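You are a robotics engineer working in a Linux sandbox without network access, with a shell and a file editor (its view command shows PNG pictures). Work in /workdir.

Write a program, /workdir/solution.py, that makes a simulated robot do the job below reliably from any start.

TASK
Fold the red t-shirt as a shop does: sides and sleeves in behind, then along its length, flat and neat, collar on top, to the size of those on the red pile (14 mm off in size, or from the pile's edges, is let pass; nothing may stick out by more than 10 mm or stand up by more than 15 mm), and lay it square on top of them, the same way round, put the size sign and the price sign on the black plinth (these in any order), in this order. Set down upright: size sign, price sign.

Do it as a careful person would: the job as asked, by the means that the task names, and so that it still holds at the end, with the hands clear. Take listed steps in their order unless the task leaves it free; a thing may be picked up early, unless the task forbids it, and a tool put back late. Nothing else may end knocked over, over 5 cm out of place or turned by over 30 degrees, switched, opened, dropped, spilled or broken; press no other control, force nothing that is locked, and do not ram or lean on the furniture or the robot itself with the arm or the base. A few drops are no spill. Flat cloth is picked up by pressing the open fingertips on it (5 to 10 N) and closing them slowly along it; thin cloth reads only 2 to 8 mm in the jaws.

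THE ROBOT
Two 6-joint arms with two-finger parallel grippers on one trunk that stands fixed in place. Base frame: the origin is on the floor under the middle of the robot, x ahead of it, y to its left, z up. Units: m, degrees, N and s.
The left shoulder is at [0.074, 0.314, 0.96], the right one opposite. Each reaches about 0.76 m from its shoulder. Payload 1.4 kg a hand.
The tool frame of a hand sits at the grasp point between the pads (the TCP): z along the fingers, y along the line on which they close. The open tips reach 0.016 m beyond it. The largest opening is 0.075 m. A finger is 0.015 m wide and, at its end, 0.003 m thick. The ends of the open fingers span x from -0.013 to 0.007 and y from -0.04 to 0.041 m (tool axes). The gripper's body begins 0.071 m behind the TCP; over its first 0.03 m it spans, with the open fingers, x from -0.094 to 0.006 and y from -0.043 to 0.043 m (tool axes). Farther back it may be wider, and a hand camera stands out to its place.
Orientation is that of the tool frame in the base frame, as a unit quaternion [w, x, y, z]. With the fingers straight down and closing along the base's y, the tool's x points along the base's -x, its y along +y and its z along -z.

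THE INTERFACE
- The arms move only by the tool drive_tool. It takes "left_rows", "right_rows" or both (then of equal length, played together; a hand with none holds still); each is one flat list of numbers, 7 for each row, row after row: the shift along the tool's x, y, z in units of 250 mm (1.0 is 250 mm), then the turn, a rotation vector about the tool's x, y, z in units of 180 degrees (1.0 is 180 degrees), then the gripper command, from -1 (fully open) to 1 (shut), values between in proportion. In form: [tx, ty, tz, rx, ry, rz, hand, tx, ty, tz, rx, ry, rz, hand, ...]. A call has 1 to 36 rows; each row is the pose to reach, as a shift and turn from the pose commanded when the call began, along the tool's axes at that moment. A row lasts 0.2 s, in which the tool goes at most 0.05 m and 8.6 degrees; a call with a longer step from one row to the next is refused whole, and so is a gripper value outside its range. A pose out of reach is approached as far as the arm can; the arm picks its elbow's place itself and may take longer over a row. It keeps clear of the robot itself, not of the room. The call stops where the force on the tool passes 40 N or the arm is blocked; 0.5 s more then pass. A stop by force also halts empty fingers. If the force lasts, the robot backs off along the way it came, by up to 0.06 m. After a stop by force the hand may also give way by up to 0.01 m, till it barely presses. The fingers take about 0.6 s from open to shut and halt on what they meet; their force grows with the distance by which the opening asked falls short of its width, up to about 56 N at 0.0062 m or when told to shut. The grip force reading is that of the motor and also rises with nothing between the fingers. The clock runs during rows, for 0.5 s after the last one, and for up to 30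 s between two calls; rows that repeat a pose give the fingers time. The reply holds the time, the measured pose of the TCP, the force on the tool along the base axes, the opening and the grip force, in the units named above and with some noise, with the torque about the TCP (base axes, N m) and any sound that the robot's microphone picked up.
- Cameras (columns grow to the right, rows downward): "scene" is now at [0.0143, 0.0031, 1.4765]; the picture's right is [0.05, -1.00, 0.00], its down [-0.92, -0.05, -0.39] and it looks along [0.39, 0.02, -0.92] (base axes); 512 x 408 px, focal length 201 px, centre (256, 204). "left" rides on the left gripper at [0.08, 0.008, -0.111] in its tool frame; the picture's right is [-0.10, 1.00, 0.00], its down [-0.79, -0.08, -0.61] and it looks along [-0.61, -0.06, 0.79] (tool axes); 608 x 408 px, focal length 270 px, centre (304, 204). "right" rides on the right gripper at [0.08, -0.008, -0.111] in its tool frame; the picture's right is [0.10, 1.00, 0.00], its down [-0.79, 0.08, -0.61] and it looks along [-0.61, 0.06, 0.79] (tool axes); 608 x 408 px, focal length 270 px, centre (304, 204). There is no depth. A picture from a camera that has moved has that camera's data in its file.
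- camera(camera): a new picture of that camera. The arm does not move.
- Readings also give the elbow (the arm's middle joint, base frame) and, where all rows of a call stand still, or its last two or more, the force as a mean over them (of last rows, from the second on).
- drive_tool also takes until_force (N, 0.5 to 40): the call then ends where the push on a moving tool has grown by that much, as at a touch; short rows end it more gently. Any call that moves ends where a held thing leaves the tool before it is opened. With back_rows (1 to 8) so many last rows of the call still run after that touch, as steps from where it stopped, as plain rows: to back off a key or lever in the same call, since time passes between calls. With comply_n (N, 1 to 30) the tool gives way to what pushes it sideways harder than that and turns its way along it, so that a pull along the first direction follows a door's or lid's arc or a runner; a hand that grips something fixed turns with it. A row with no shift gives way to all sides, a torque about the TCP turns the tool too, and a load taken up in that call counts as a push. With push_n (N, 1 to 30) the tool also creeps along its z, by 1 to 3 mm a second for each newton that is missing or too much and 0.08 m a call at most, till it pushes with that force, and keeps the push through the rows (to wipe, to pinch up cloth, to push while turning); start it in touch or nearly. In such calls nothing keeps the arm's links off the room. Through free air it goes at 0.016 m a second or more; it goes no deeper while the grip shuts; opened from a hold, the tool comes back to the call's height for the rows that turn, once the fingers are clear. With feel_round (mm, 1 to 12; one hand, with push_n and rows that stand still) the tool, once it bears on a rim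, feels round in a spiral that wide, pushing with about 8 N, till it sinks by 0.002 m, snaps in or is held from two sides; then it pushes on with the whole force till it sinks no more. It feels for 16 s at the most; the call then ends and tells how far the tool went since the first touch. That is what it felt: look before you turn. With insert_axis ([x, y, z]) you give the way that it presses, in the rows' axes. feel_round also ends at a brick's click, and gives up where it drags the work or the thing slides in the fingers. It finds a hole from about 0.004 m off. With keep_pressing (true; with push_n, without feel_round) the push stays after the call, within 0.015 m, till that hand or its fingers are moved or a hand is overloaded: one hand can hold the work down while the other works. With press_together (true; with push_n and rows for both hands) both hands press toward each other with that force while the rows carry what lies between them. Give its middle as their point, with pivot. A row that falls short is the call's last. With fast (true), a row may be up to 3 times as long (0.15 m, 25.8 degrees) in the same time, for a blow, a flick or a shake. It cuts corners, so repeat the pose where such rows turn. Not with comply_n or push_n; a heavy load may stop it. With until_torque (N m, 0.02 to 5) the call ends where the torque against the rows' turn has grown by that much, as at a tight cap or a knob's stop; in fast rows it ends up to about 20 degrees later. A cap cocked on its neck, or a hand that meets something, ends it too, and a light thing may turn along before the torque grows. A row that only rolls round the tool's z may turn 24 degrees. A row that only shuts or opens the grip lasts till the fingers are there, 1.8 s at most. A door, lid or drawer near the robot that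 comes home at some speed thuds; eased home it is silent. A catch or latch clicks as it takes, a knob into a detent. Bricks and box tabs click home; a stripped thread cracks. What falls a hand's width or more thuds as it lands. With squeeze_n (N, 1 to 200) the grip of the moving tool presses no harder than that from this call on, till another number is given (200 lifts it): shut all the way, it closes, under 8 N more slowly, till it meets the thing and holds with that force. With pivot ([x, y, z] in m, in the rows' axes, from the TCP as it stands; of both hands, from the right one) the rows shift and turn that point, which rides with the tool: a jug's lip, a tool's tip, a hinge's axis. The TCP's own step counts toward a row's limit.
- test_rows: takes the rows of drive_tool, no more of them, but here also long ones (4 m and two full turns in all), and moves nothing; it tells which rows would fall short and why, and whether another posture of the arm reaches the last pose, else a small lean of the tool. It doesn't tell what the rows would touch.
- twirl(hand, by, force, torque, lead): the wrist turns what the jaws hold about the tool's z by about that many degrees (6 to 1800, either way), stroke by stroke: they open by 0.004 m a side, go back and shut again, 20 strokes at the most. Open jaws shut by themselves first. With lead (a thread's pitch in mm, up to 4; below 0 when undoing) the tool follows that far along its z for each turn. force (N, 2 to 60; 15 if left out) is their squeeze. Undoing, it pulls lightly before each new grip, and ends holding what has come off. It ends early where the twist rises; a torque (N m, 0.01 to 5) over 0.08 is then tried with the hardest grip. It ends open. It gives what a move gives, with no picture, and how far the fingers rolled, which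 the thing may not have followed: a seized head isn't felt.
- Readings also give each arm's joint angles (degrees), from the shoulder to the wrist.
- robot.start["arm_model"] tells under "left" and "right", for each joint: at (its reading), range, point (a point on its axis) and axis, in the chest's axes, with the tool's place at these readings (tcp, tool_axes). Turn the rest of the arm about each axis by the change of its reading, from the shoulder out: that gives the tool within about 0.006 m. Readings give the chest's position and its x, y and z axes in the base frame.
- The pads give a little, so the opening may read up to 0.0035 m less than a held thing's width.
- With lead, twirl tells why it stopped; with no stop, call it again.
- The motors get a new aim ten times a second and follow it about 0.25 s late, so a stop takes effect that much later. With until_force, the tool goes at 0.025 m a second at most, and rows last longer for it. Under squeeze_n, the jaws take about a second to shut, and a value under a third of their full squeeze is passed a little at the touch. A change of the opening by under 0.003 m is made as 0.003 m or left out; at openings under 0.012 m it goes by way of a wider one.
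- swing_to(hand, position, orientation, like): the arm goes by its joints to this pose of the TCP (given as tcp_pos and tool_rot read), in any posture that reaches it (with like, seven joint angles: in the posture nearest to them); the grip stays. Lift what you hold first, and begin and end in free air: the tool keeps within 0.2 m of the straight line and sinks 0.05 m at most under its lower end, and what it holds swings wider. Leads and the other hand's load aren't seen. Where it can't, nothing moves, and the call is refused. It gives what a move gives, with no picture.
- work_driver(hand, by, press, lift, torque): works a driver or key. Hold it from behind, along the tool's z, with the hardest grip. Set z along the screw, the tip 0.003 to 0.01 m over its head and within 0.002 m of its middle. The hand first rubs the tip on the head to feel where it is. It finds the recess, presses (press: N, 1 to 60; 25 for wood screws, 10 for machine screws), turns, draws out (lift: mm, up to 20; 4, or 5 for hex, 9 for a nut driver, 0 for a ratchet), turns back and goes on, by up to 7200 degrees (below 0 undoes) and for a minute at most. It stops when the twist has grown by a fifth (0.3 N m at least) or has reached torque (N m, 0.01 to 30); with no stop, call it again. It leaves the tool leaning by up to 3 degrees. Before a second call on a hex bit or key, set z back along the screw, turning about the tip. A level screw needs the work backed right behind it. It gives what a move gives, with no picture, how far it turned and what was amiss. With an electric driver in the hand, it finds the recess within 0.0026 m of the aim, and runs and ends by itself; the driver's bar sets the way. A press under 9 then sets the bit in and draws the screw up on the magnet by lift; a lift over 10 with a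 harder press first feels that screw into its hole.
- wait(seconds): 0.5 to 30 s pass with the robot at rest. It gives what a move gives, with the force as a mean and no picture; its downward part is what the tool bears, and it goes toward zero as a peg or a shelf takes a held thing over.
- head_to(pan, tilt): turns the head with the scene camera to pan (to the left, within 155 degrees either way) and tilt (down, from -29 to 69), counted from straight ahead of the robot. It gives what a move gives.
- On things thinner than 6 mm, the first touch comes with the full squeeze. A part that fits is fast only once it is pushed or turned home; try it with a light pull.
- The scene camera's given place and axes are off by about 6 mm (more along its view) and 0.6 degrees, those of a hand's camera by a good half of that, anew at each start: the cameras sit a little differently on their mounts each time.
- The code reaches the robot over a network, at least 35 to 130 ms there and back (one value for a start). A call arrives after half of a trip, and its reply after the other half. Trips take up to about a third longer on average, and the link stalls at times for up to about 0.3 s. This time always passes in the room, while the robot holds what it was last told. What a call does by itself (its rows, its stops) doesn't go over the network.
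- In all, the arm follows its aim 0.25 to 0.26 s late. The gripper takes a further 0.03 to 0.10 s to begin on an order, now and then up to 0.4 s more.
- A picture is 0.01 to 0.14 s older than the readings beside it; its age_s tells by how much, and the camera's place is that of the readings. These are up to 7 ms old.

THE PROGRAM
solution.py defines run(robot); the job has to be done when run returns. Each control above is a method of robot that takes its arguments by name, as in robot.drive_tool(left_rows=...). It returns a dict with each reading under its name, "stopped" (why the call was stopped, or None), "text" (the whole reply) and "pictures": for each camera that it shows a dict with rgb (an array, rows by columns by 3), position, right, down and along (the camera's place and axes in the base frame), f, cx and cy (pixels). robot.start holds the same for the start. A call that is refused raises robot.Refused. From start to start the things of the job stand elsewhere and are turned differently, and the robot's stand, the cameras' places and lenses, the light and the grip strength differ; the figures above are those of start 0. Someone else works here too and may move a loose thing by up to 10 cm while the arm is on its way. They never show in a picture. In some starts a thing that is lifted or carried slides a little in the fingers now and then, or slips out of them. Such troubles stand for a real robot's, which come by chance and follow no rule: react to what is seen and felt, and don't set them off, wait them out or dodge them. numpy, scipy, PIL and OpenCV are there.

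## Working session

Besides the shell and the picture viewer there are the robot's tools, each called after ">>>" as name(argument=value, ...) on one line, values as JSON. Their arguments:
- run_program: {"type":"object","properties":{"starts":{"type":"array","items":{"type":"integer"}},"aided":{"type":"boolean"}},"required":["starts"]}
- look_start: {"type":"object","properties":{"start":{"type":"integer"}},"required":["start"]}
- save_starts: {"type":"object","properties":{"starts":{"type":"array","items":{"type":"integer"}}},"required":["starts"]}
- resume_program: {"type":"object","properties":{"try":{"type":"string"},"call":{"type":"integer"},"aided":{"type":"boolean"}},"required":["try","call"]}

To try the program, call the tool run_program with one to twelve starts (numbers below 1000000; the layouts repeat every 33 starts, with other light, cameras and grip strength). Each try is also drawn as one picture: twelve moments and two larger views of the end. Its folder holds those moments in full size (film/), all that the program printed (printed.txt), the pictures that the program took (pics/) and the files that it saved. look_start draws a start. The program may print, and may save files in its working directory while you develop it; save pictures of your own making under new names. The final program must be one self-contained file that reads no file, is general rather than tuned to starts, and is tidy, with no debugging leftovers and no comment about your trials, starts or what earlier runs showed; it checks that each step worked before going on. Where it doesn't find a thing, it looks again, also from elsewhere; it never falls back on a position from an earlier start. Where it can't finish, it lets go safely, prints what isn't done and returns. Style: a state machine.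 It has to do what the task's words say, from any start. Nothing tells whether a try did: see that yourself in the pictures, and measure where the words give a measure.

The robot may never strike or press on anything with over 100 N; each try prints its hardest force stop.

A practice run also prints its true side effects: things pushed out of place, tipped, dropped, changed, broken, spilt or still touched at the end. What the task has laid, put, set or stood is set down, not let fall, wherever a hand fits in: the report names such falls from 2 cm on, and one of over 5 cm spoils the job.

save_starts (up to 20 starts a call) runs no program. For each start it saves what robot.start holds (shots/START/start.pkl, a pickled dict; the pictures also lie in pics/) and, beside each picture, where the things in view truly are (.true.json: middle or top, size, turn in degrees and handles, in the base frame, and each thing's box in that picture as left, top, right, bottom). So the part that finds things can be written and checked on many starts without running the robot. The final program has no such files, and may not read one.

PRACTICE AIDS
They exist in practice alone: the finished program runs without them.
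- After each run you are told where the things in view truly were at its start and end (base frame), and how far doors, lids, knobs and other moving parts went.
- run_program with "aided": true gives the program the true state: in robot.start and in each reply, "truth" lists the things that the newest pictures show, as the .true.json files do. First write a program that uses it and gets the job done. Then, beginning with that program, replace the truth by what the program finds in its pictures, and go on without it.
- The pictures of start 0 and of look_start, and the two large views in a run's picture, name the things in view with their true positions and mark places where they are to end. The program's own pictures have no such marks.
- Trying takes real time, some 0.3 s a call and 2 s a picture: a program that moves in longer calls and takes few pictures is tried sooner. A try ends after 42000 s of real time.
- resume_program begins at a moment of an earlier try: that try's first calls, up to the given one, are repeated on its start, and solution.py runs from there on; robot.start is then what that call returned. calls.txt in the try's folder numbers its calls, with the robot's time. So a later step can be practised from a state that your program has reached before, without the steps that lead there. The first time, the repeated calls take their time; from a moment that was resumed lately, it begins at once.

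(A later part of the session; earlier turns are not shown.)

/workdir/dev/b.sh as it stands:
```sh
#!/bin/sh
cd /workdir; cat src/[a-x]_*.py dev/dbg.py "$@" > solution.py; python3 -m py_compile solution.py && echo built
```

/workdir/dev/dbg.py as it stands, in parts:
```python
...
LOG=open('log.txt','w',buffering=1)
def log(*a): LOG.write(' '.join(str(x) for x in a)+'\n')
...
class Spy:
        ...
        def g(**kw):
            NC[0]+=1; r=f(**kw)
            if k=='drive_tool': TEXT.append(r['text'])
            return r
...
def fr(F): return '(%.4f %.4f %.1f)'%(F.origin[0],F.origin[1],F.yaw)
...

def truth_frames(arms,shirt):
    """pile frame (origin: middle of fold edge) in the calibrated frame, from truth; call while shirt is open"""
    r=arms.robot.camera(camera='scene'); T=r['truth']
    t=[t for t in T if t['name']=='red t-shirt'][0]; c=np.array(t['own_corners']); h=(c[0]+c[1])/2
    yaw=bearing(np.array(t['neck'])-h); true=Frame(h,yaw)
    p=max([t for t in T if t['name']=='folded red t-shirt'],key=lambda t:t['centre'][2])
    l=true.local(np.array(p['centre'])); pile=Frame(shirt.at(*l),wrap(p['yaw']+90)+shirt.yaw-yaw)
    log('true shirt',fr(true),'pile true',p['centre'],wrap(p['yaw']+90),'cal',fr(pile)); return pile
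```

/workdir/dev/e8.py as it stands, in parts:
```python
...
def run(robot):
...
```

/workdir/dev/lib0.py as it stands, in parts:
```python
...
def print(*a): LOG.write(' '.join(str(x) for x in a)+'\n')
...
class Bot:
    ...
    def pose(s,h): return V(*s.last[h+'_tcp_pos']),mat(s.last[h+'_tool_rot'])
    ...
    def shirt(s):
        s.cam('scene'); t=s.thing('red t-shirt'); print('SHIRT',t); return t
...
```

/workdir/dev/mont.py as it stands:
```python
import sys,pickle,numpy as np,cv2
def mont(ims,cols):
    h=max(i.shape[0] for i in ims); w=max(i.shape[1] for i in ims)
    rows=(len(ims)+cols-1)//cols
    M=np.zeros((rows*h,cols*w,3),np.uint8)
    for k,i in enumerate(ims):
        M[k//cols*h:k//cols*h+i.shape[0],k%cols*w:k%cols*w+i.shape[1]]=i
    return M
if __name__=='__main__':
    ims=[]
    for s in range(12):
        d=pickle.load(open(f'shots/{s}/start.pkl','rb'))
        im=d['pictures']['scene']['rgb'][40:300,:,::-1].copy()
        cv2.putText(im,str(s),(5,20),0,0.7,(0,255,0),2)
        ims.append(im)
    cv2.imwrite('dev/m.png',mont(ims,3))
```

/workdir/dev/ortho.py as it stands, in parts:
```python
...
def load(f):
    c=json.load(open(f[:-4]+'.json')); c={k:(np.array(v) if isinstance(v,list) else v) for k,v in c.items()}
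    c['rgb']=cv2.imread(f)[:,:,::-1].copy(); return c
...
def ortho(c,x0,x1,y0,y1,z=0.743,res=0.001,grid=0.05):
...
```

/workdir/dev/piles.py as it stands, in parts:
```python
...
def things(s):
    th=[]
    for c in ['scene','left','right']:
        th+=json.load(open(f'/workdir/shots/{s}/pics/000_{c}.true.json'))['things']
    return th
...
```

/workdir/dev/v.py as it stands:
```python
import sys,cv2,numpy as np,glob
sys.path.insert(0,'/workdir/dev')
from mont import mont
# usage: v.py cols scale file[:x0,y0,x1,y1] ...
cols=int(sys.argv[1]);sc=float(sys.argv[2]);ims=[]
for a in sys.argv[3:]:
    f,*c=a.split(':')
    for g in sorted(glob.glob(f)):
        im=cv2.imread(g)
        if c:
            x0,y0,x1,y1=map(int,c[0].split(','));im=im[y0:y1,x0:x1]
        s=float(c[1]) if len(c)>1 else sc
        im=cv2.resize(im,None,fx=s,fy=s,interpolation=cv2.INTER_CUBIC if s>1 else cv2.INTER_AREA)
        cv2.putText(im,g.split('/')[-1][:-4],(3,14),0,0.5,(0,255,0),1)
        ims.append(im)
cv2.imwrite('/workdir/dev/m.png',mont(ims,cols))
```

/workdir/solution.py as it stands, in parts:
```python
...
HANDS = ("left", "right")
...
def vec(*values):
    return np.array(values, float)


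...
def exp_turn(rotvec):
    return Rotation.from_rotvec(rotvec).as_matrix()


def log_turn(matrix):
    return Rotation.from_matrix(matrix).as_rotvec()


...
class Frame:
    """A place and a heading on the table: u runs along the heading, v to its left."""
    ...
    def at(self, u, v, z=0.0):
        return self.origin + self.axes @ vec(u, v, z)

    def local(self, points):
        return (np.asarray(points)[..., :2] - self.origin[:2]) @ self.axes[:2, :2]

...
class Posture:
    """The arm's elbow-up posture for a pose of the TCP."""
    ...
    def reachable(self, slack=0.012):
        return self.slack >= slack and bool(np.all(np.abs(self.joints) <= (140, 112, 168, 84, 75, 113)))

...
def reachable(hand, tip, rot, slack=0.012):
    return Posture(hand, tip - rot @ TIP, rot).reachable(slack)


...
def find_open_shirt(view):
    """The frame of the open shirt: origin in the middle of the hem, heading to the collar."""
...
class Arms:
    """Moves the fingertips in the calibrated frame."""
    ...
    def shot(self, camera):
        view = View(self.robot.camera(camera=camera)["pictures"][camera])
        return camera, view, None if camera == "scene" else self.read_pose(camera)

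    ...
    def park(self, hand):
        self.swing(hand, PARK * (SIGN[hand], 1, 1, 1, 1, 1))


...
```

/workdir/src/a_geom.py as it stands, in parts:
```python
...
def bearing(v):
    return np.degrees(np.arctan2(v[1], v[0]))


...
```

```bash
cd /workdir; ls runs/012_start31/pics | tail -5; python3 dev/v.py 3 1.2 runs/012_start31/pics/006_scene.png runs/012_start31/pics/0[3-9]*_scene.png;  python3 -c "
import pickle; d=pickle.load(open('shots/31/start.pkl','rb')); print(d.keys())"
```

```text
044_right.png
046_right.json
046_right.png
049_scene.json
049_scene.png
dict_keys(['stopped', 'text', 't', 'left_tcp_pos', 'left_tool_rot', 'left_force', 'left_moment', 'left_gripper_width', 'left_finger_force', 'left_joint angles', 'left_elbow', 'right_tcp_pos', 'right_tool_rot', 'right_force', 'right_moment', 'right_gripper_width', 'right_finger_force', 'right_joint angles', 'right_elbow', 'chest position', 'chest axes', 'head pan, tilt', 'pictures', 'arm_model'])
```

View /workdir/dev/m.png

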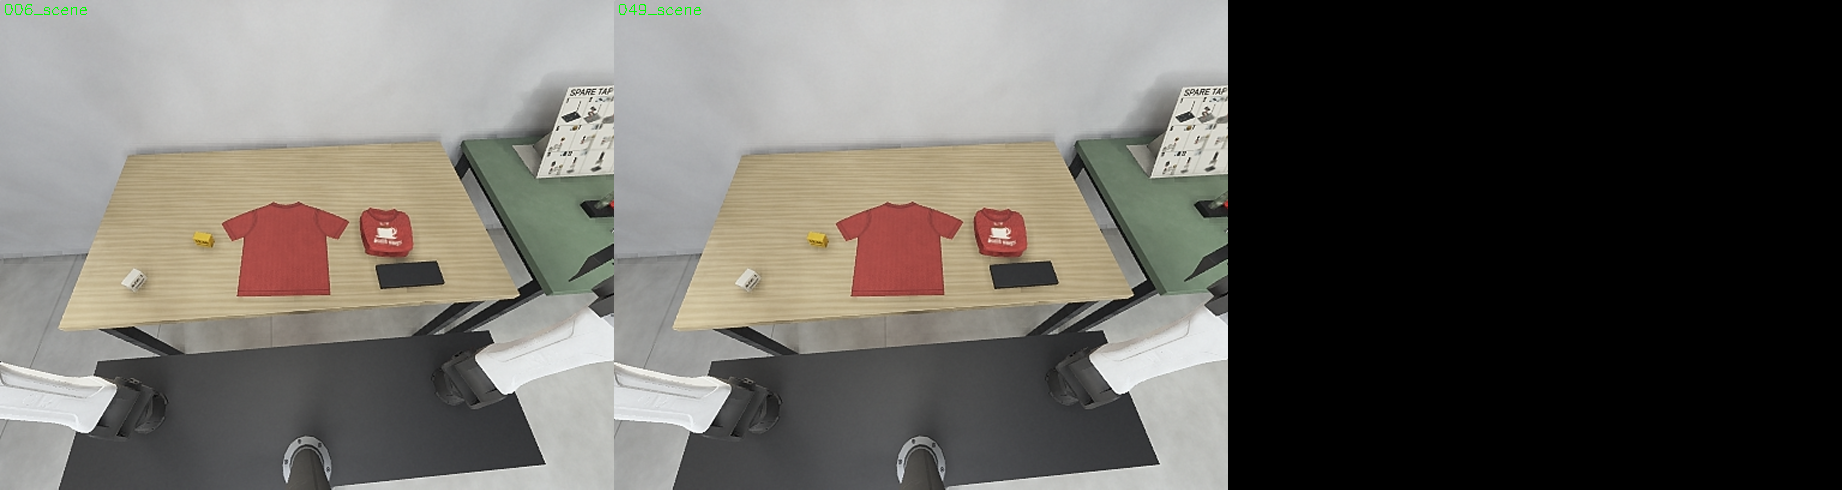

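```bash
cd /workdir; python3 - <<'E'
s=open('dev/dbg.py').read()
a=s.index('def truth_frames')
s=s[:a]+'''def truth_frames(arms,shirt):
    true=Frame((0.3275,0.0375),-3.1)
    pile=Frame(shirt.at(*true.local(vec(0.522,-0.304))),-6+shirt.yaw-true.yaw); log('pile',fr(pile)); return pile
'''
open('dev/dbg.py','w').write(s)
E
cat > dev/fake.py <<'E'
"""dry run of solution.py against a kinematic stand-in (checks script errors, reach and row limits only)"""
import os,sys,pickle,shutil
k=int(sys.argv[1]); d='/tmp/fake_start%d'%k; shutil.rmtree(d,ignore_errors=True); os.makedirs(d); os.chdir(d)
exec(open('/workdir/solution.py').read())
class Fake:
    class Refused(Exception): pass
    def __init__(s):
        s.start=pickle.load(open('/workdir/shots/%d/start.pkl'%(k%33),'rb')); s.t=0; s.pose={}; s.w={h:0.075 for h in HANDS}
        for h in HANDS:
            w,x,y,z=s.start[h+'_tool_rot']; s.pose[h]=(np.array(s.start[h+'_tcp_pos']),Rotation.from_quat([x,y,z,w]).as_matrix())
    def r(s):
        o=dict(t=round(s.t,1),stopped=None,text='',pictures={})
        for h in HANDS:
            x,y,z,w=Rotation.from_matrix(s.pose[h][1]).as_quat()
            o.update({h+'_tcp_pos':s.pose[h][0].tolist(),h+'_tool_rot':[w,x,y,z],h+'_force':[0,0,0],h+'_gripper_width':s.w[h],h+'_finger_force':0})
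        return o
    def wait(s,seconds): s.t+=seconds; return s.r()
    def head_to(s,**k): return s.r()
    def camera(s,camera): o=s.r(); o['pictures'][camera]=s.start['pictures'][camera]; return o
    def drive_tool(s,**kw):
        n=set()
        for h in HANDS:
            if h+'_rows' in kw:
                rows=np.array(kw[h+'_rows']).reshape(-1,7); n.add(len(rows)); p0,R0=s.pose[h]; p,R=p0,R0; assert len(rows)<=36
                for r in rows:
                    p2,R2=p0+R0@r[:3]*0.25,R0@exp_turn(r[3:6]*np.pi)
                    assert np.linalg.norm(p2-p)<=0.05 and np.degrees(np.linalg.norm(log_turn(R.T@R2)))<=8.6,'row too long'
                    P=Posture(h,p2,R2)
                    if not P.reachable(0.003): print('UNREACHABLE',h,p2,P.joints.round(0),P.slack)
                    p,R=p2,R2
                s.pose[h]=(p,R); s.w[h]=max((1-rows[-1,6])/2*0.075,0.003)
        assert len(n)==1; s.t+=0.5+0.2*n.pop(); return s.r()
def calibrate(robot,n=8):
    arms=Arms(robot)
    for h in HANDS: arms.park(h)
    return arms,find_open_shirt(arms.shot('scene')[1])
_fo=fit_outline
def fit_outline(points,frame,*a,**k): return (frame,100) if len(a)>2 or len(a[0])<20 else _fo(points,frame,*a,**k)
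def side_line(local,sign,span=None): return 0.005,0.0815,0.001
def fit_line(a,b): return 0.0,0.17,0.001
run(Fake()); LOG.close()
L=open('log.txt').read().split('\n'); print('\n'.join(x[:170] for x in L[-int(sys.argv[2]) if len(sys.argv)>2 else -4:]))
E
dev/b.sh dev/e8.py; for k in 31 64 97 196 361; do python3 dev/fake.py $k 6; done
```

```text
builtTraceback (most recent call last):
  File "/workdir/dev/fake.py", line 41, in <module>
    run(Fake()); LOG.close()
    ~~~^^^^^^^^
  File "<string>", line 836, in run
  File "/workdir/dev/fake.py", line 36, in calibrate
    return arms,find_open_shirt(arms.shot('scene')[1])
                ~~~~~~~~~~~~~~~^^^^^^^^^^^^^^^^^^^^^^^
  File "<string>", line 271, in find_open_shirt
Failed: no open red t-shirt in view
Traceback (most recent call last):
  File "/workdir/dev/fake.py", line 41, in <module>
    run(Fake()); LOG.close()
    ~~~^^^^^^^^
  File "<string>", line 836, in run
  File "/workdir/dev/fake.py", line 36, in calibrate
    return arms,find_open_shirt(arms.shot('scene')[1])
                ~~~~~~~~~~~~~~~^^^^^^^^^^^^^^^^^^^^^^^
  File "<string>", line 271, in find_open_shirt
Failed: no open red t-shirt in view
Traceback (most recent call last):
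  File "/workdir/dev/fake.py", line 41, in <module>
    run(Fake()); LOG.close()
    ~~~^^^^^^^^
  File "<string>", line 836, in run
  File "/workdir/dev/fake.py", line 36, in calibrate
    return arms,find_open_shirt(arms.shot('scene')[1])
                ~~~~~~~~~~~~~~~^^^^^^^^^^^^^^^^^^^^^^^
  File "<string>", line 271, in find_open_shirt
Failed: no open red t-shirt in view
Traceback (most recent call last):
  File "/workdir/dev/fake.py", line 41, in <module>
    run(Fake()); LOG.close()
    ~~~^^^^^^^^
  File "<string>", line 836, in run
  File "/workdir/dev/fake.py", line 36, in calibrate
    return arms,find_open_shirt(arms.shot('scene')[1])
                ~~~~~~~~~~~~~~~^^^^^^^^^^^^^^^^^^^^^^^
  File "<string>", line 271, in find_open_shirt
Failed: no open red t-shirt in view
Traceback (most recent call last):
  File "/workdir/dev/fake.py", line 41, in <module>
    run(Fake()); LOG.close()
    ~~~^^^^^^^^
  File "<string>", line 836, in run
  File "/workdir/dev/fake.py", line 36, in calibrate
    return arms,find_open_shirt(arms.shot('scene')[1])
                ~~~~~~~~~~~~~~~^^^^^^^^^^^^^^^^^^^^^^^
  File "<string>", line 271, in find_open_shirt
Failed: no open red t-shirt in view
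```

```bash
cd /workdir; python3 - <<'E'
s=open('dev/fake.py').read()
s=s.replace("    return arms,find_open_shirt(arms.shot('scene')[1])","""    sys.path.insert(0,'/workdir/dev'); from piles import things
    t=[t for t in things(k%33) if t['name']=='red t-shirt'][0]; c=np.array(t['own_corners']); h=(c[0]+c[1])/2
    return arms,Frame(h,bearing(np.array(t['neck'])-h))""")
open('dev/fake.py','w').write(s)
E
for k in 31 64 97 196 361; do python3 dev/fake.py $k 6; done
```

```text
  #94 t=149.3 r n=20 tip=[ 499.  -331.7  190. ] d=[ 0. -0.  0.] z=[ 0.12  0.04 -0.99] F=[0, 0, 0] w=75.0 gf=0 wall=2   
  pic v34_onpile_r
  #96 t=152.8 r n=15 tip=[ 186.6 -571.5  234.8] d=[ 0. -0.  0.] z=[ 0.01 -0.03 -1.  ] F=[0, 0, 0] w=75.0 gf=0 wall=2   
  #97 t=158.1 l n=24 tip=[186.6 571.5 234.8] d=[-0.  0.  0.] z=[ 0.01  0.03 -1.  ] F=[0, 0, 0] w=75.0 gf=0 wall=2   
  pic v35_final_s

  #94 t=149.5 r n=20 tip=[ 499.  -331.7  190. ] d=[ 0. -0.  0.] z=[ 0.12  0.04 -0.99] F=[0, 0, 0] w=75.0 gf=0 wall=2   
  pic v34_onpile_r
  #96 t=153.0 r n=15 tip=[ 186.6 -571.5  234.8] d=[ 0. -0.  0.] z=[ 0.01 -0.03 -1.  ] F=[0, 0, 0] w=75.0 gf=0 wall=2   
  #97 t=158.3 l n=24 tip=[186.6 571.5 234.8] d=[0. 0. 0.] z=[ 0.01  0.03 -1.  ] F=[0, 0, 0] w=75.0 gf=0 wall=2   
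  pic v35_final_s

  #94 t=152.1 r n=21 tip=[ 499.  -331.7  190. ] d=[ 0. -0.  0.] z=[ 0.12  0.04 -0.99] F=[0, 0, 0] w=75.0 gf=0 wall=2   
  pic v34_onpile_r
  #96 t=155.6 r n=15 tip=[ 186.6 -571.5  234.8] d=[ 0. -0.  0.] z=[ 0.01 -0.03 -1.  ] F=[0, 0, 0] w=75.0 gf=0 wall=2   
  #97 t=160.9 l n=24 tip=[186.6 571.5 234.8] d=[-0.  0.  0.] z=[ 0.01  0.03 -1.  ] F=[0, 0, 0] w=75.0 gf=0 wall=2   
  pic v35_final_s

  #91 t=141.9 r n=20 tip=[ 499.  -331.7  190. ] d=[-0. -0.  0.] z=[ 0.12  0.04 -0.99] F=[0, 0, 0] w=75.0 gf=0 wall=2   
  pic v33_onpile_r
  #93 t=145.4 r n=15 tip=[ 186.6 -571.5  234.8] d=[-0. -0. -0.] z=[ 0.01 -0.03 -1.  ] F=[0, 0, 0] w=75.0 gf=0 wall=2   
  #94 t=150.7 l n=24 tip=[186.6 571.5 234.8] d=[0. 0. 0.] z=[ 0.01  0.03 -1.  ] F=[0, 0, 0] w=75.0 gf=0 wall=2   
  pic v34_final_s

  #91 t=142.3 r n=20 tip=[ 499.  -331.7  190. ] d=[-0. -0.  0.] z=[ 0.12  0.04 -0.99] F=[0, 0, 0] w=75.0 gf=0 wall=2   
  pic v33_onpile_r
  #93 t=145.8 r n=15 tip=[ 186.6 -571.5  234.8] d=[-0. -0.  0.] z=[ 0.01 -0.03 -1.  ] F=[0, 0, 0] w=75.0 gf=0 wall=2   
  #94 t=151.1 l n=24 tip=[186.6 571.5 234.8] d=[0. 0. 0.] z=[ 0.01  0.03 -1.  ] F=[0, 0, 0] w=75.0 gf=0 wall=2   
  pic v34_final_s
```

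>>> run_program(starts=[31,64,97,130,163,196,229,262,295,328,361,394], aided=true)

```text
start 31: the program ran to its end; ended at 168 s after 96 calls; force stops 0; side effects: none; picture: runs/013_start31/film.png
truly, at the start (base frame, m): red t-shirt middle [0.51, 0.028, 0.742], its own corners (two of the hem, then the upper outer ends) [[0.32, -0.097, 0.742], [0.335, 0.172, 0.745], [0.609, 0.232, 0.743], [0.586, -0.186, 0.743]], the middle of its top edge [0.67, 0.019, 0.742], 100% lying open; size sign middle [0.4, 0.465, 0.761], turned -28.0 degrees; black plinth top [0.365, -0.34, 0.755], turned -90.0 degrees; price sign middle [0.527, 0.283, 0.761], turned 75.0 degrees; folded red t-shirt middle [0.522, -0.304, 0.77], turned -96.0 degrees; folded red t-shirt middle [0.518, -0.306, 0.75], turned -99.0 degrees
truly, at the end (base frame, m): red t-shirt middle [0.43, 0.037, 0.752], its own corners (two of the hem, then the upper outer ends) [[0.502, 0.019, 0.745], [0.502, 0.066, 0.753], [0.463, 0.017, 0.745], [0.469, 0.062, 0.748]], the middle of its top edge [0.524, 0.034, 0.742], 30% lying open; size sign middle [0.4, 0.465, 0.761], turned -28.0 degrees; black plinth top [0.365, -0.34, 0.755], turned -90.0 degrees; price sign middle [0.527, 0.283, 0.761], turned 75.0 degrees

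start 64: the program ran to its end; ended at 197 s after 123 calls; force stops 1, the hardest at 43 N; side effects: kids tee is still touched; picture: runs/013_start64/film.png
truly, at the start (base frame, m): red t-shirt middle [0.51, 0.028, 0.742], its own corners (two of the hem, then the upper outer ends) [[0.32, -0.097, 0.742], [0.335, 0.172, 0.745], [0.609, 0.232, 0.743], [0.586, -0.186, 0.743]], the middle of its top edge [0.67, 0.019, 0.742], 100% lying open; size sign middle [0.4, 0.465, 0.761], turned -28.0 degrees; black plinth top [0.365, -0.34, 0.755], turned -90.0 degrees; price sign middle [0.527, 0.283, 0.761], turned 75.0 degrees; folded red t-shirt middle [0.522, -0.304, 0.77], turned -96.0 degrees; folded red t-shirt middle [0.518, -0.306, 0.75], turned -99.0 degrees
truly, at the end (base frame, m): red t-shirt middle [0.425, 0.036, 0.755], its own corners (two of the hem, then the upper outer ends) [[0.495, 0.007, 0.746], [0.491, 0.072, 0.754], [0.455, 0.024, 0.751], [0.463, 0.063, 0.751]], the middle of its top edge [0.525, 0.031, 0.742], 28% lying open; size sign middle [0.4, 0.465, 0.761], turned -28.0 degrees; black plinth top [0.365, -0.34, 0.755], turned -90.0 degrees; price sign middle [0.527, 0.283, 0.761], turned 75.0 degrees; folded red t-shirt middle [0.518, -0.306, 0.75], turned -99.0 degrees; folded red t-shirt middle [0.522, -0.304, 0.77], turned -96.0 degrees

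start 97: the program ran to its end; ended at 202 s after 121 calls; force stops 0; side effects: kids tee is still touched; picture: runs/013_start97/film.png
truly, at the start (base frame, m): red t-shirt middle [0.51, 0.028, 0.742], its own corners (two of the hem, then the upper outer ends) [[0.32, -0.097, 0.742], [0.335, 0.172, 0.745], [0.609, 0.232, 0.743], [0.586, -0.186, 0.743]], the middle of its top edge [0.67, 0.019, 0.742], 100% lying open; size sign middle [0.4, 0.465, 0.761], turned -28.0 degrees; black plinth top [0.365, -0.34, 0.755], turned -90.0 degrees; price sign middle [0.527, 0.283, 0.761], turned 75.0 degrees; folded red t-shirt middle [0.522, -0.304, 0.77], turned -96.0 degrees; folded red t-shirt middle [0.518, -0.306, 0.75], turned -99.0 degrees
truly, at the end (base frame, m): red t-shirt middle [0.435, 0.036, 0.765], its own corners (two of the hem, then the upper outer ends) [[0.513, 0.001, 0.746], [0.505, 0.079, 0.753], [0.472, 0.025, 0.747], [0.444, 0.075, 0.76]], the middle of its top edge [0.527, 0.028, 0.742], 26% lying open; size sign middle [0.4, 0.465, 0.761], turned -28.0 degrees; black plinth top [0.365, -0.34, 0.755], turned -90.0 degrees; price sign middle [0.527, 0.283, 0.761], turned 75.0 degrees; folded red t-shirt middle [0.518, -0.306, 0.75], turned -99.0 degrees; folded red t-shirt middle [0.522, -0.304, 0.77], turned -96.0 degrees

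start 130: the program ran to its end; ended at 222 s after 136 calls; force stops 0; side effects: none; picture: runs/013_start130/film.png
truly, at the start (base frame, m): red t-shirt middle [0.51, 0.028, 0.742], its own corners (two of the hem, then the upper outer ends) [[0.32, -0.097, 0.742], [0.335, 0.172, 0.745], [0.609, 0.232, 0.743], [0.586, -0.186, 0.743]], the middle of its top edge [0.67, 0.019, 0.742], 100% lying open; size sign middle [0.4, 0.465, 0.761], turned -28.0 degrees; black plinth top [0.365, -0.34, 0.755], turned -90.0 degrees; price sign middle [0.527, 0.283, 0.761], turned 75.0 degrees; folded red t-shirt middle [0.522, -0.304, 0.77], turned -96.0 degrees; folded red t-shirt middle [0.518, -0.306, 0.75], turned -99.0 degrees
truly, at the end (base frame, m): red t-shirt middle [0.505, -0.304, 0.803], its own corners (two of the hem, then the upper outer ends) [[0.533, -0.239, 0.782], [0.505, -0.366, 0.782], [0.531, -0.286, 0.786], [0.506, -0.287, 0.781]], the middle of its top edge [0.532, -0.321, 0.782], 24% lying open; size sign middle [0.4, 0.465, 0.761], turned -28.0 degrees; black plinth top [0.365, -0.34, 0.755], turned -90.0 degrees; price sign middle [0.527, 0.283, 0.761], turned 75.0 degrees

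start 163: the program ran to its end; ended at 195 s after 120 calls; force stops 1, the hardest at 40 N; side effects: kids tee is still touched; picture: runs/013_start163/film.png
truly, at the start (base frame, m): red t-shirt middle [0.51, 0.028, 0.742], its own corners (two of the hem, then the upper outer ends) [[0.32, -0.097, 0.742], [0.335, 0.172, 0.745], [0.609, 0.232, 0.743], [0.586, -0.186, 0.743]], the middle of its top edge [0.67, 0.019, 0.742], 100% lying open; size sign middle [0.4, 0.465, 0.761], turned -28.0 degrees; black plinth top [0.365, -0.34, 0.755], turned -90.0 degrees; price sign middle [0.527, 0.283, 0.761], turned 75.0 degrees; folded red t-shirt middle [0.522, -0.304, 0.77], turned -96.0 degrees; folded red t-shirt middle [0.518, -0.306, 0.75], turned -99.0 degrees
truly, at the end (base frame, m): red t-shirt middle [0.426, 0.036, 0.757], its own corners (two of the hem, then the upper outer ends) [[0.5, 0.02, 0.745], [0.505, 0.059, 0.746], [0.456, 0.008, 0.748], [0.46, 0.069, 0.751]], the middle of its top edge [0.521, 0.035, 0.744], 26% lying open; size sign middle [0.4, 0.465, 0.761], turned -28.0 degrees; black plinth top [0.365, -0.34, 0.755], turned -90.0 degrees; price sign middle [0.527, 0.283, 0.761], turned 75.0 degrees; folded red t-shirt middle [0.518, -0.306, 0.75], turned -99.0 degrees; folded red t-shirt middle [0.522, -0.304, 0.77], turned -96.0 degrees

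start 196: the program ran to its end; ended at 225 s after 136 calls; force stops 0; side effects: none; picture: runs/013_start196/film.png
truly, at the start (base frame, m): red t-shirt middle [0.51, 0.028, 0.742], its own corners (two of the hem, then the upper outer ends) [[0.32, -0.097, 0.742], [0.335, 0.172, 0.745], [0.609, 0.232, 0.743], [0.586, -0.186, 0.743]], the middle of its top edge [0.67, 0.019, 0.742], 100% lying open; size sign middle [0.4, 0.465, 0.761], turned -28.0 degrees; black plinth top [0.365, -0.34, 0.755], turned -90.0 degrees; price sign middle [0.527, 0.283, 0.761], turned 75.0 degrees; folded red t-shirt middle [0.522, -0.304, 0.77], turned -96.0 degrees; folded red t-shirt middle [0.518, -0.306, 0.75], turned -99.0 degrees
truly, at the end (base frame, m): red t-shirt middle [0.481, -0.3, 0.803], its own corners (two of the hem, then the upper outer ends) [[0.508, -0.265, 0.782], [0.498, -0.331, 0.782], [0.52, -0.284, 0.793], [0.49, -0.332, 0.795]], the middle of its top edge [0.548, -0.301, 0.782], 22% lying open; size sign middle [0.4, 0.465, 0.761], turned -28.0 degrees; black plinth top [0.365, -0.34, 0.755], turned -90.0 degrees; price sign middle [0.527, 0.283, 0.761], turned 75.0 degrees

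start 229: the program ran to its end; ended at 228 s after 138 calls; force stops 0; side effects: none; picture: runs/013_start229/film.png
truly, at the start (base frame, m): red t-shirt middle [0.51, 0.028, 0.742], its own corners (two of the hem, then the upper outer ends) [[0.32, -0.097, 0.742], [0.335, 0.172, 0.745], [0.609, 0.232, 0.743], [0.586, -0.186, 0.743]], the middle of its top edge [0.67, 0.019, 0.742], 100% lying open; size sign middle [0.4, 0.465, 0.761], turned -28.0 degrees; black plinth top [0.365, -0.34, 0.755], turned -90.0 degrees; price sign middle [0.527, 0.283, 0.761], turned 75.0 degrees; folded red t-shirt middle [0.522, -0.304, 0.77], turned -96.0 degrees; folded red t-shirt middle [0.518, -0.306, 0.75], turned -99.0 degrees
truly, at the end (base frame, m): red t-shirt middle [0.536, -0.307, 0.803], its own corners (two of the hem, then the upper outer ends) [[0.498, -0.279, 0.781], [0.495, -0.365, 0.782], [0.576, -0.274, 0.781], [0.533, -0.302, 0.782]], the middle of its top edge [0.549, -0.301, 0.782], 22% lying open; size sign middle [0.4, 0.465, 0.761], turned -28.0 degrees; black plinth top [0.365, -0.34, 0.755], turned -90.0 degrees; price sign middle [0.527, 0.283, 0.761], turned 75.0 degrees

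start 262: the program ran to its end; ended at 231 s after 130 calls; force stops 1, the hardest at 40 N; side effects: none; picture: runs/013_start262/film.png
truly, at the start (base frame, m): red t-shirt middle [0.51, 0.028, 0.742], its own corners (two of the hem, then the upper outer ends) [[0.32, -0.097, 0.742], [0.335, 0.172, 0.745], [0.609, 0.232, 0.743], [0.586, -0.186, 0.743]], the middle of its top edge [0.67, 0.019, 0.742], 100% lying open; size sign middle [0.4, 0.465, 0.761], turned -28.0 degrees; black plinth top [0.365, -0.34, 0.755], turned -90.0 degrees; price sign middle [0.527, 0.283, 0.761], turned 75.0 degrees; folded red t-shirt middle [0.522, -0.304, 0.77], turned -96.0 degrees; folded red t-shirt middle [0.518, -0.306, 0.75], turned -99.0 degrees
truly, at the end (base frame, m): red t-shirt middle [0.488, -0.291, 0.796], its own corners (two of the hem, then the upper outer ends) [[0.506, -0.297, 0.782], [0.436, -0.346, 0.797], [0.522, -0.291, 0.785], [0.52, -0.211, 0.741]], the middle of its top edge [0.547, -0.331, 0.782], 28% lying open; size sign middle [0.4, 0.465, 0.761], turned -28.0 degrees; black plinth top [0.365, -0.34, 0.755], turned -90.0 degrees; price sign middle [0.527, 0.283, 0.761], turned 75.0 degrees

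start 295: the program ran to its end; ended at 219 s after 129 calls; force stops 1, the hardest at 40 N; side effects: none; picture: runs/013_start295/film.png
truly, at the start (base frame, m): red t-shirt middle [0.51, 0.028, 0.742], its own corners (two of the hem, then the upper outer ends) [[0.32, -0.097, 0.742], [0.335, 0.172, 0.745], [0.609, 0.232, 0.743], [0.586, -0.186, 0.743]], the middle of its top edge [0.67, 0.019, 0.742], 100% lying open; size sign middle [0.4, 0.466, 0.761], turned -28.0 degrees; black plinth top [0.365, -0.34, 0.755], turned -90.0 degrees; price sign middle [0.527, 0.283, 0.761], turned 75.0 degrees; folded red t-shirt middle [0.522, -0.304, 0.77], turned -96.0 degrees; folded red t-shirt middle [0.518, -0.306, 0.75], turned -99.0 degrees
truly, at the end (base frame, m): red t-shirt middle [0.498, -0.292, 0.799], its own corners (two of the hem, then the upper outer ends) [[0.493, -0.263, 0.782], [0.492, -0.304, 0.782], [0.537, -0.295, 0.781], [0.541, -0.272, 0.782]], the middle of its top edge [0.558, -0.311, 0.782], 29% lying open; size sign middle [0.4, 0.466, 0.761], turned -28.0 degrees; black plinth top [0.365, -0.34, 0.755], turned -90.0 degrees; price sign middle [0.527, 0.283, 0.761], turned 75.0 degrees

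start 328: the program ran to its end; ended at 230 s after 138 calls; force stops 0; side effects: none; picture: runs/013_start328/film.png
truly, at the start (base frame, m): red t-shirt middle [0.51, 0.028, 0.742], its own corners (two of the hem, then the upper outer ends) [[0.32, -0.097, 0.742], [0.335, 0.172, 0.745], [0.609, 0.232, 0.743], [0.586, -0.186, 0.743]], the middle of its top edge [0.67, 0.019, 0.742], 100% lying open; size sign middle [0.4, 0.465, 0.761], turned -28.0 degrees; black plinth top [0.365, -0.34, 0.755], turned -90.0 degrees; price sign middle [0.527, 0.283, 0.761], turned 75.0 degrees; folded red t-shirt middle [0.522, -0.304, 0.77], turned -96.0 degrees; folded red t-shirt middle [0.518, -0.306, 0.75], turned -99.0 degrees
truly, at the end (base frame, m): red t-shirt middle [0.483, -0.296, 0.803], its own corners (two of the hem, then the upper outer ends) [[0.517, -0.248, 0.787], [0.502, -0.339, 0.783], [0.525, -0.276, 0.787], [0.494, -0.316, 0.781]], the middle of its top edge [0.537, -0.303, 0.782], 21% lying open; size sign middle [0.4, 0.465, 0.761], turned -28.0 degrees; black plinth top [0.365, -0.34, 0.755], turned -90.0 degrees; price sign middle [0.527, 0.283, 0.761], turned 75.0 degrees

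start 361: the program ran to its end; ended at 203 s after 124 calls; force stops 1, the hardest at 47 N; side effects: kids tee is still touched; picture: runs/013_start361/film.png
truly, at the start (base frame, m): red t-shirt middle [0.51, 0.028, 0.742], its own corners (two of the hem, then the upper outer ends) [[0.32, -0.097, 0.742], [0.335, 0.172, 0.745], [0.609, 0.232, 0.743], [0.586, -0.186, 0.743]], the middle of its top edge [0.67, 0.019, 0.742], 100% lying open; size sign middle [0.4, 0.465, 0.761], turned -28.0 degrees; black plinth top [0.365, -0.34, 0.755], turned -90.0 degrees; price sign middle [0.527, 0.283, 0.761], turned 75.0 degrees; folded red t-shirt middle [0.522, -0.304, 0.77], turned -96.0 degrees; folded red t-shirt middle [0.518, -0.306, 0.75], turned -99.0 degrees
truly, at the end (base frame, m): red t-shirt middle [0.431, 0.04, 0.755], its own corners (two of the hem, then the upper outer ends) [[0.512, 0.024, 0.744], [0.498, 0.112, 0.758], [0.442, 0.0, 0.75], [0.456, 0.051, 0.771]], the middle of its top edge [0.526, 0.03, 0.742], 26% lying open; size sign middle [0.4, 0.465, 0.761], turned -28.0 degrees; black plinth top [0.365, -0.34, 0.755], turned -90.0 degrees; price sign middle [0.527, 0.283, 0.761], turned 75.0 degrees; folded red t-shirt middle [0.518, -0.306, 0.75], turned -99.0 degrees; folded red t-shirt middle [0.522, -0.304, 0.77], turned -96.0 degrees

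start 394: the program ran to its end; ended at 166 s after 96 calls; force stops 0; side effects: none; picture: runs/013_start394/film.png
truly, at the start (base frame, m): red t-shirt middle [0.51, 0.028, 0.742], its own corners (two of the hem, then the upper outer ends) [[0.32, -0.097, 0.742], [0.335, 0.172, 0.745], [0.609, 0.232, 0.743], [0.586, -0.186, 0.743]], the middle of its top edge [0.67, 0.019, 0.742], 100% lying open; size sign middle [0.4, 0.465, 0.761], turned -28.0 degrees; black plinth top [0.365, -0.34, 0.755], turned -90.0 degrees; price sign middle [0.527, 0.283, 0.761], turned 75.0 degrees; folded red t-shirt middle [0.522, -0.304, 0.77], turned -96.0 degrees; folded red t-shirt middle [0.518, -0.306, 0.75], turned -99.0 degrees
truly, at the end (base frame, m): red t-shirt middle [0.431, 0.032, 0.754], its own corners (two of the hem, then the upper outer ends) [[0.527, -0.004, 0.75], [0.509, 0.055, 0.752], [0.457, -0.003, 0.745], [0.459, 0.048, 0.763]], the middle of its top edge [0.521, 0.016, 0.742], 27% lying open; size sign middle [0.4, 0.465, 0.761], turned -28.0 degrees; black plinth top [0.365, -0.34, 0.755], turned -90.0 degrees; price sign middle [0.527, 0.283, 0.761], turned 75.0 degrees
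```

```bash
cd /workdir; cat > dev/o.sh <<'E'
#!/bin/bash
# o.sh RUN name cols box : ortho of picture `name` for all starts of a run, in numeric order
r=$1; n=$2; cols=$3; box=$4; f=""
for s in $(ls -d /workdir/runs/${r}_start* | sed 's/.*start//' | sort -n); do f="$f $(ls runs/${r}_start$s/v*_$n.png 2>/dev/null | tail -1)"; done
python3 dev/ortho.py $cols $box $f
E
cat > dev/p.sh <<'E'
#!/bin/bash
# p.sh RUN name cols scale [crop] : picture `name` for all starts of a run
r=$1; n=$2; f=""
for s in $(ls -d /workdir/runs/${r}_start* | sed 's/.*start//' | sort -n); do for g in $(ls runs/${r}_start$s/v*_$n.png 2>/dev/null | tail -1); do f="$f $g${5:+:$5}"; done; done
python3 dev/v.py $3 $4 $f
E
cat > dev/g.sh <<'E'
#!/bin/bash
# g.sh RUN pattern : grep the logs
for s in $(ls -d /workdir/runs/${1}_start* | sed 's/.*start//' | sort -n); do echo "== $s"; grep -E "$2" /workdir/runs/${1}_start$s/log.txt | cut -c1-${3:-170}; done
E
chmod +x dev/*.sh; sed -i "s|g.split('/')\[-1\]\[:-4\]|(g.split('/')[1].split('start')[-1]+' ' if g.startswith('runs') else '')+g.split('/')[-1][:-4]|" dev/v.py
dev/g.sh 013 "Failed|Error|NOTOK|fold at|PROF folded|PROF rightdone" 230 | sed 's/F=\[[^]]*\]//; s/wall=[0-9]*//'; dev/o.sh 013 folded_l 4 0.3,0.6,-0.11,0.19,0.755,0.0007
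```

```text
== 31
  PROF rightdone      L   82   82   82   82   81   74   75 | R   74   75   78   79   78   79   84 | W  156  158  160  161  159  152  159
   fold at 177.6 slope -0.012 scatter 1.4
  PROF folded         L  nan  nan  nan   56   79   73   80 | R  nan  nan  nan   52   80   85   87 | W  nan  nan  nan  108  160  157  167
    raise Failed(f"the {hand} hand can't reach {np.round(tip, 2)}")
<run_path>.Failed: the left hand can't reach [0.43 0.07 0.9 ]
== 64
  PROF rightdone      L   84   83   83   82   79   75   77 | R   76   78   80   79   76   73   80 | W  160  161  162  161  156  148  157
   fold at 175.0 slope -0.009 scatter 0.9
  PROF folded         L  nan  nan  nan   58   76   75   79 | R  nan  nan  nan   60   80   78   80 | W  nan  nan  nan  119  157  153  158
  #107 t=184.8 r n=9 tip=[376.3  35.8   5.3] d=[-24.  -0.  12.] z=[ 0.45 -0.04 -0.89]  w=12.9 gf=1.0   ['stops so far: 1, the hardest at 43 N', 'stopped in row 6 (right hand): the force on the tool passe
  #113 t=189.0 r n=14 tip=[378.5  35.5  20.6] d=[ -48.    2. -170.] z=[ 0.43 -0.04 -0.9 ]  w=4.9 gf=8.8   ['right hand out of reach, approached as far as the arm can: row 2 (row 2: the arm would meet the
  #119 t=193.0 r n=51 tip=[378.5  35.5  20.6] d=[-171.  347. -206.] z=[ 0.43 -0.04 -0.9 ]  w=4.9 gf=7.6   ['right hand out of reach, approached as far as the arm can: row 1 (row 1: the arm would meet the
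  #123 t=196.9 l n=7 tip=[399.3 209.3 120.9] d=[-24. 200.   9.] z=[-0.   -0.57 -0.82]  w=74.9 gf=0.1   ['left hand out of reach, approached as far as the arm can: row 1 (row 1: the arm would meet the othe
    raise Failed(f"the {hand} arm was stopped on its way")
<run_path>.Failed: the left arm was stopped on its way
== 97
  PROF rightdone      L   85   84   83   83   81   76   76 | R   78   80   81   81   77   77   74 | W  163  163  164  163  158  153  150
   fold at 173.4 slope -0.069 scatter 3.6
  PROF folded         L  nan  nan  nan   56   80   78   81 | R  nan  nan  nan   59   78   76   73 | W  nan  nan  nan  115  158  154  154
  #111 t=193.5 r n=14 tip=[399.3  41.3  52.6] d=[ -49.   -0. -139.] z=[ 0.54  0.   -0.84]  w=4.3 gf=45.4   ['right hand out of reach, approached as far as the arm can: row 4 (row 4: the arm would meet th
  #117 t=197.8 r n=52 tip=[399.3  41.3  52.6] d=[-152.  353. -175.] z=[ 0.54  0.   -0.84]  w=4.3 gf=46.3   ['right hand out of reach, approached as far as the arm can: row 1 (row 1: the arm would meet th
  #121 t=201.9 l n=7 tip=[400.3 210.3 121.1] d=[-24. 200.   9.] z=[ 0.   -0.57 -0.82]  w=74.5 gf=0.0   ['left hand out of reach, approached as far as the arm can: row 1 (row 1: the arm would meet the oth
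    raise Failed(f"the {hand} arm was stopped on its way")
<run_path>.Failed: the left arm was stopped on its way
== 130
  PROF rightdone      L   75   78   80   82   81   78   79 | R   84   82   82   80   75   70   71 | W  159  160  162  161  156  147  150
   fold at 177.1 slope -0.030 scatter 0.8
  PROF folded         L  nan  nan  nan   58   78   75   80 | R  nan  nan  nan   56   80   78   79 | W  nan  nan  nan  114  157  153  158
  #114 t=186.0 r n=13 tip=[398.3  30.6   4.9] d=[ -45.   -6. -184.] z=[-0.02 -0.01 -1.  ]  w=5.1 gf=10.0   ['right hand out of reach, approached as far as the arm can: row 1 (row 1: the arm would meet the 
== 163
  PROF rightdone      L   82   81   80   78   75   70   78 | R   70   71   72   73   72   69   74 | W  153  152  152  151  147  139  151
   fold at 176.0 slope -0.084 scatter 1.7
  PROF folded         L  nan  nan  nan   57   74   74   82 | R  nan  nan  nan   50   72   68   71 | W  nan  nan  nan  106  146  143  152
  #104 t=181.2 r n=9 tip=[376.9  37.8  15.2] d=[-34.  -1.  21.] z=[ 0.49  0.01 -0.87]  w=45.6 gf=0.0   ['stops so far: 1, the hardest at 40 N', 'stopped in row 2 (right hand): the force on the tool passe
  #110 t=186.3 r n=13 tip=[379.   36.8  40.2] d=[ -47.   -1. -151.] z=[ 0.4   0.   -0.92]  w=3.2 gf=54.5   ['right hand out of reach, approached as far as the arm can: row 2 (row 2: the arm would meet t
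  #116 t=190.7 r n=51 tip=[379.   36.8  40.2] d=[-170.  349. -187.] z=[ 0.4   0.   -0.92]  w=3.2 gf=53.7   ['right hand out of reach, approached as far as the arm can: row 1 (row 1: the arm would meet t
  #120 t=194.8 l n=7 tip=[400.  208.9 120.2] d=[-23. 199.   8.] z=[ 0.   -0.57 -0.82]  w=74.5 gf=0.0   ['left hand out of reach, approached as far as the arm can: row 1 (row 1: the arm would meet the oth
    raise Failed(f"the {hand} arm was stopped on its way")
<run_path>.Failed: the left arm was stopped on its way
== 196
  PROF rightdone      L   78   80   81   82   80   76   77 | R   82   82   81   81   76   73   74 | W  160  162  162  162  157  149  150
   fold at 176.6 slope -0.029 scatter 0.6
  PROF folded         L  nan  nan  nan   60   82   83   82 | R  nan  nan  nan   53   79   76   74 | W  nan  nan  nan  113  161  160  156
  #114 t=188.4 r n=13 tip=[423.2  34.    7.5] d=[ -46.   -5. -181.] z=[-0.   -0.01 -1.  ]  w=8.5 gf=53.8   ['right hand out of reach, approached as far as the arm can: row 1 (row 1: the arm would meet the 
== 229
  PROF rightdone      L   83   82   82   82   82   80   75 | R   77   78   79   80   76   71   73 | W  160  160  161  162  158  151  148
   fold at 179.8 slope -0.050 scatter 1.9
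  PROF folded         L  nan  nan  nan   54   79   81   81 | R  nan  nan  nan  nan   82   81   81 | W  nan  nan  nan  nan  160  162  162
  #105 t=182.5 r n=3 tip=[386.2  38.1  22.9] d=[-5. -1. 29.] z=[-0.  0. -1.]  w=50.2 gf=0.1   ['right hand out of reach, approached as far as the arm can: row 2 (row 2: the arm would meet the other arm; 
  #110 t=186.6 r n=9 tip=[386.6  38.3  22.4] d=[-29.  -0.  28.] z=[-0.  0. -1.]  w=44.2 gf=0.1   ['right hand out of reach, approached as far as the arm can: row 1 (row 1: the arm would meet the other ar
  #116 t=191.3 r n=12 tip=[386.   37.4  20.5] d=[ -44.   -2. -169.] z=[ 0. -0. -1.]  w=2.4 gf=53.4   ['right hand out of reach, approached as far as the arm can: row 1 (row 1: the arm would meet the other
== 262
  PROF rightdone      L   83   82   82   82   80   77   76 | R   75   76   79   80   79   78   74 | W  157  159  161  162  159  156  151
   fold at 177.2 slope -0.053 scatter 0.7
  PROF folded         L  nan  nan  nan  nan   60   71   91 | R  nan  nan  nan  nan   64   93   82 | W  nan  nan  nan  nan  124  164  173
  #102 t=187.7 r n=9 tip=[401.1  40.2  12. ] d=[-29.  -4.  18.] z=[ 0.49  0.05 -0.87]  w=37.6 gf=0.0   ['stops so far: 1, the hardest at 40 N', 'stopped in row 2 (right hand): the force on the tool passed
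  #108 t=192.5 r n=13 tip=[403.1  39.2  31.2] d=[ -47.   -7. -160.] z=[ 0.43  0.05 -0.9 ]  w=5.4 gf=54.7   ['right hand out of reach, approached as far as the arm can: row 2 (row 2: the arm would meet t
== 295
  PROF rightdone      L   83   83   82   81   81   76   78 | R   74   75   76   78   77   77   79 | W  157  158  159  160  157  153  157
   fold at 178.8 slope -0.030 scatter 1.3
  PROF folded         L  nan  nan  nan   55   74   74   79 | R  nan  nan  nan   52   81   83   80 | W  nan  nan  nan  107  155  157  158
  #104 t=176.1 r n=9 tip=[374.2  37.6  20.2] d=[-26.  -0.  26.] z=[ 0.72  0.01 -0.7 ]  w=45.9 gf=0.2   ['stops so far: 1, the hardest at 40 N', 'stopped in row 3 (right hand): the force on the tool passe
== 328
  PROF rightdone      L   81   81   81   80   79   76   77 | R   71   73   74   76   77   80   80 | W  153  154  155  156  155  156  157
   fold at 176.4 slope -0.111 scatter 1.4
  PROF folded         L  nan  nan  nan   60   88   87   94 | R  nan  nan  nan   45   68   69   66 | W  nan  nan  nan  105  156  156  160
  #110 t=186.4 r n=13 tip=[397.6  40.2   3.7] d=[ -43.  -13. -185.] z=[-0.01 -0.01 -1.  ]  w=5.3 gf=54.4   ['right hand out of reach, approached as far as the arm can: row 1 (row 1: the arm would meet the 
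  #123 t=208.3 r n=7 tip=[ 488.6 -297.6   54.2] d=[28.  0. -2.] z=[ 0.11  0.01 -0.99]  w=4.6 gf=54.0    NOTOK
  #131 t=214.5 r n=4 tip=[ 437.4 -291.5   68.1] d=[-20.   2.  -5.] z=[ 0.02  0.01 -1.  ]  w=39.7 gf=0.5    NOTOK
== 361
  PROF rightdone      L   81   82   80   78   72   64   53 | R   71   75   75   76   75   76   75 | W  152  157  155  153  147  140  128
   fold at 181.0 slope -0.064 scatter 2.5
  PROF folded         L  nan  nan  nan   53   68   65   76 | R  nan  nan  nan  nan   83   86   84 | W  nan  nan  nan  nan  150  152  159
  #108 t=189.1 r n=9 tip=[390.2  43.    6.8] d=[-26.  -2.  13.] z=[ 0.45  0.01 -0.9 ]  w=15.4 gf=0.8   ['stops so far: 1, the hardest at 47 N', 'stopped in row 6 (right hand): the force on the tool passe
  #114 t=193.7 r n=14 tip=[392.9  42.2  13. ] d=[ -47.   -3. -178.] z=[ 0.44  0.01 -0.9 ]  w=6.0 gf=5.9   ['right hand out of reach, approached as far as the arm can: row 1 (row 1: the arm would meet th
  #120 t=198.2 r n=51 tip=[392.9  42.2  13. ] d=[-154.  354. -214.] z=[ 0.44  0.01 -0.9 ]  w=6.0 gf=6.0   ['right hand out of reach, approached as far as the arm can: row 1 (row 1: the arm would meet t
  #124 t=202.7 l n=7 tip=[412.4 194.3 142.5] d=[-12. 185.  28.] z=[ 0.08 -0.57 -0.82]  w=74.9 gf=0.0   ['left hand out of reach, approached as far as the arm can: row 2 (row 2: the arm would meet the oth
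    raise Failed(f"the {hand} arm was stopped on its way")
<run_path>.Failed: the left arm was stopped on its way
== 394
  PROF rightdone      L   77   80   81   82   79   73   78 | R   82   82   80   76   72   64   67 | W  159  162  161  158  151  137  145
   fold at 184.2 slope -0.057 scatter 1.1
  PROF folded         L  nan  nan  nan   53   80   78   76 | R  nan  nan  nan  nan   78   79   78 | W  nan  nan  nan  nan  157  157  154
    raise Failed(f"the {hand} hand can't reach {np.round(tip, 2)}")
<run_path>.Failed: the left hand can't reach [0.43 0.06 0.9 ]
```

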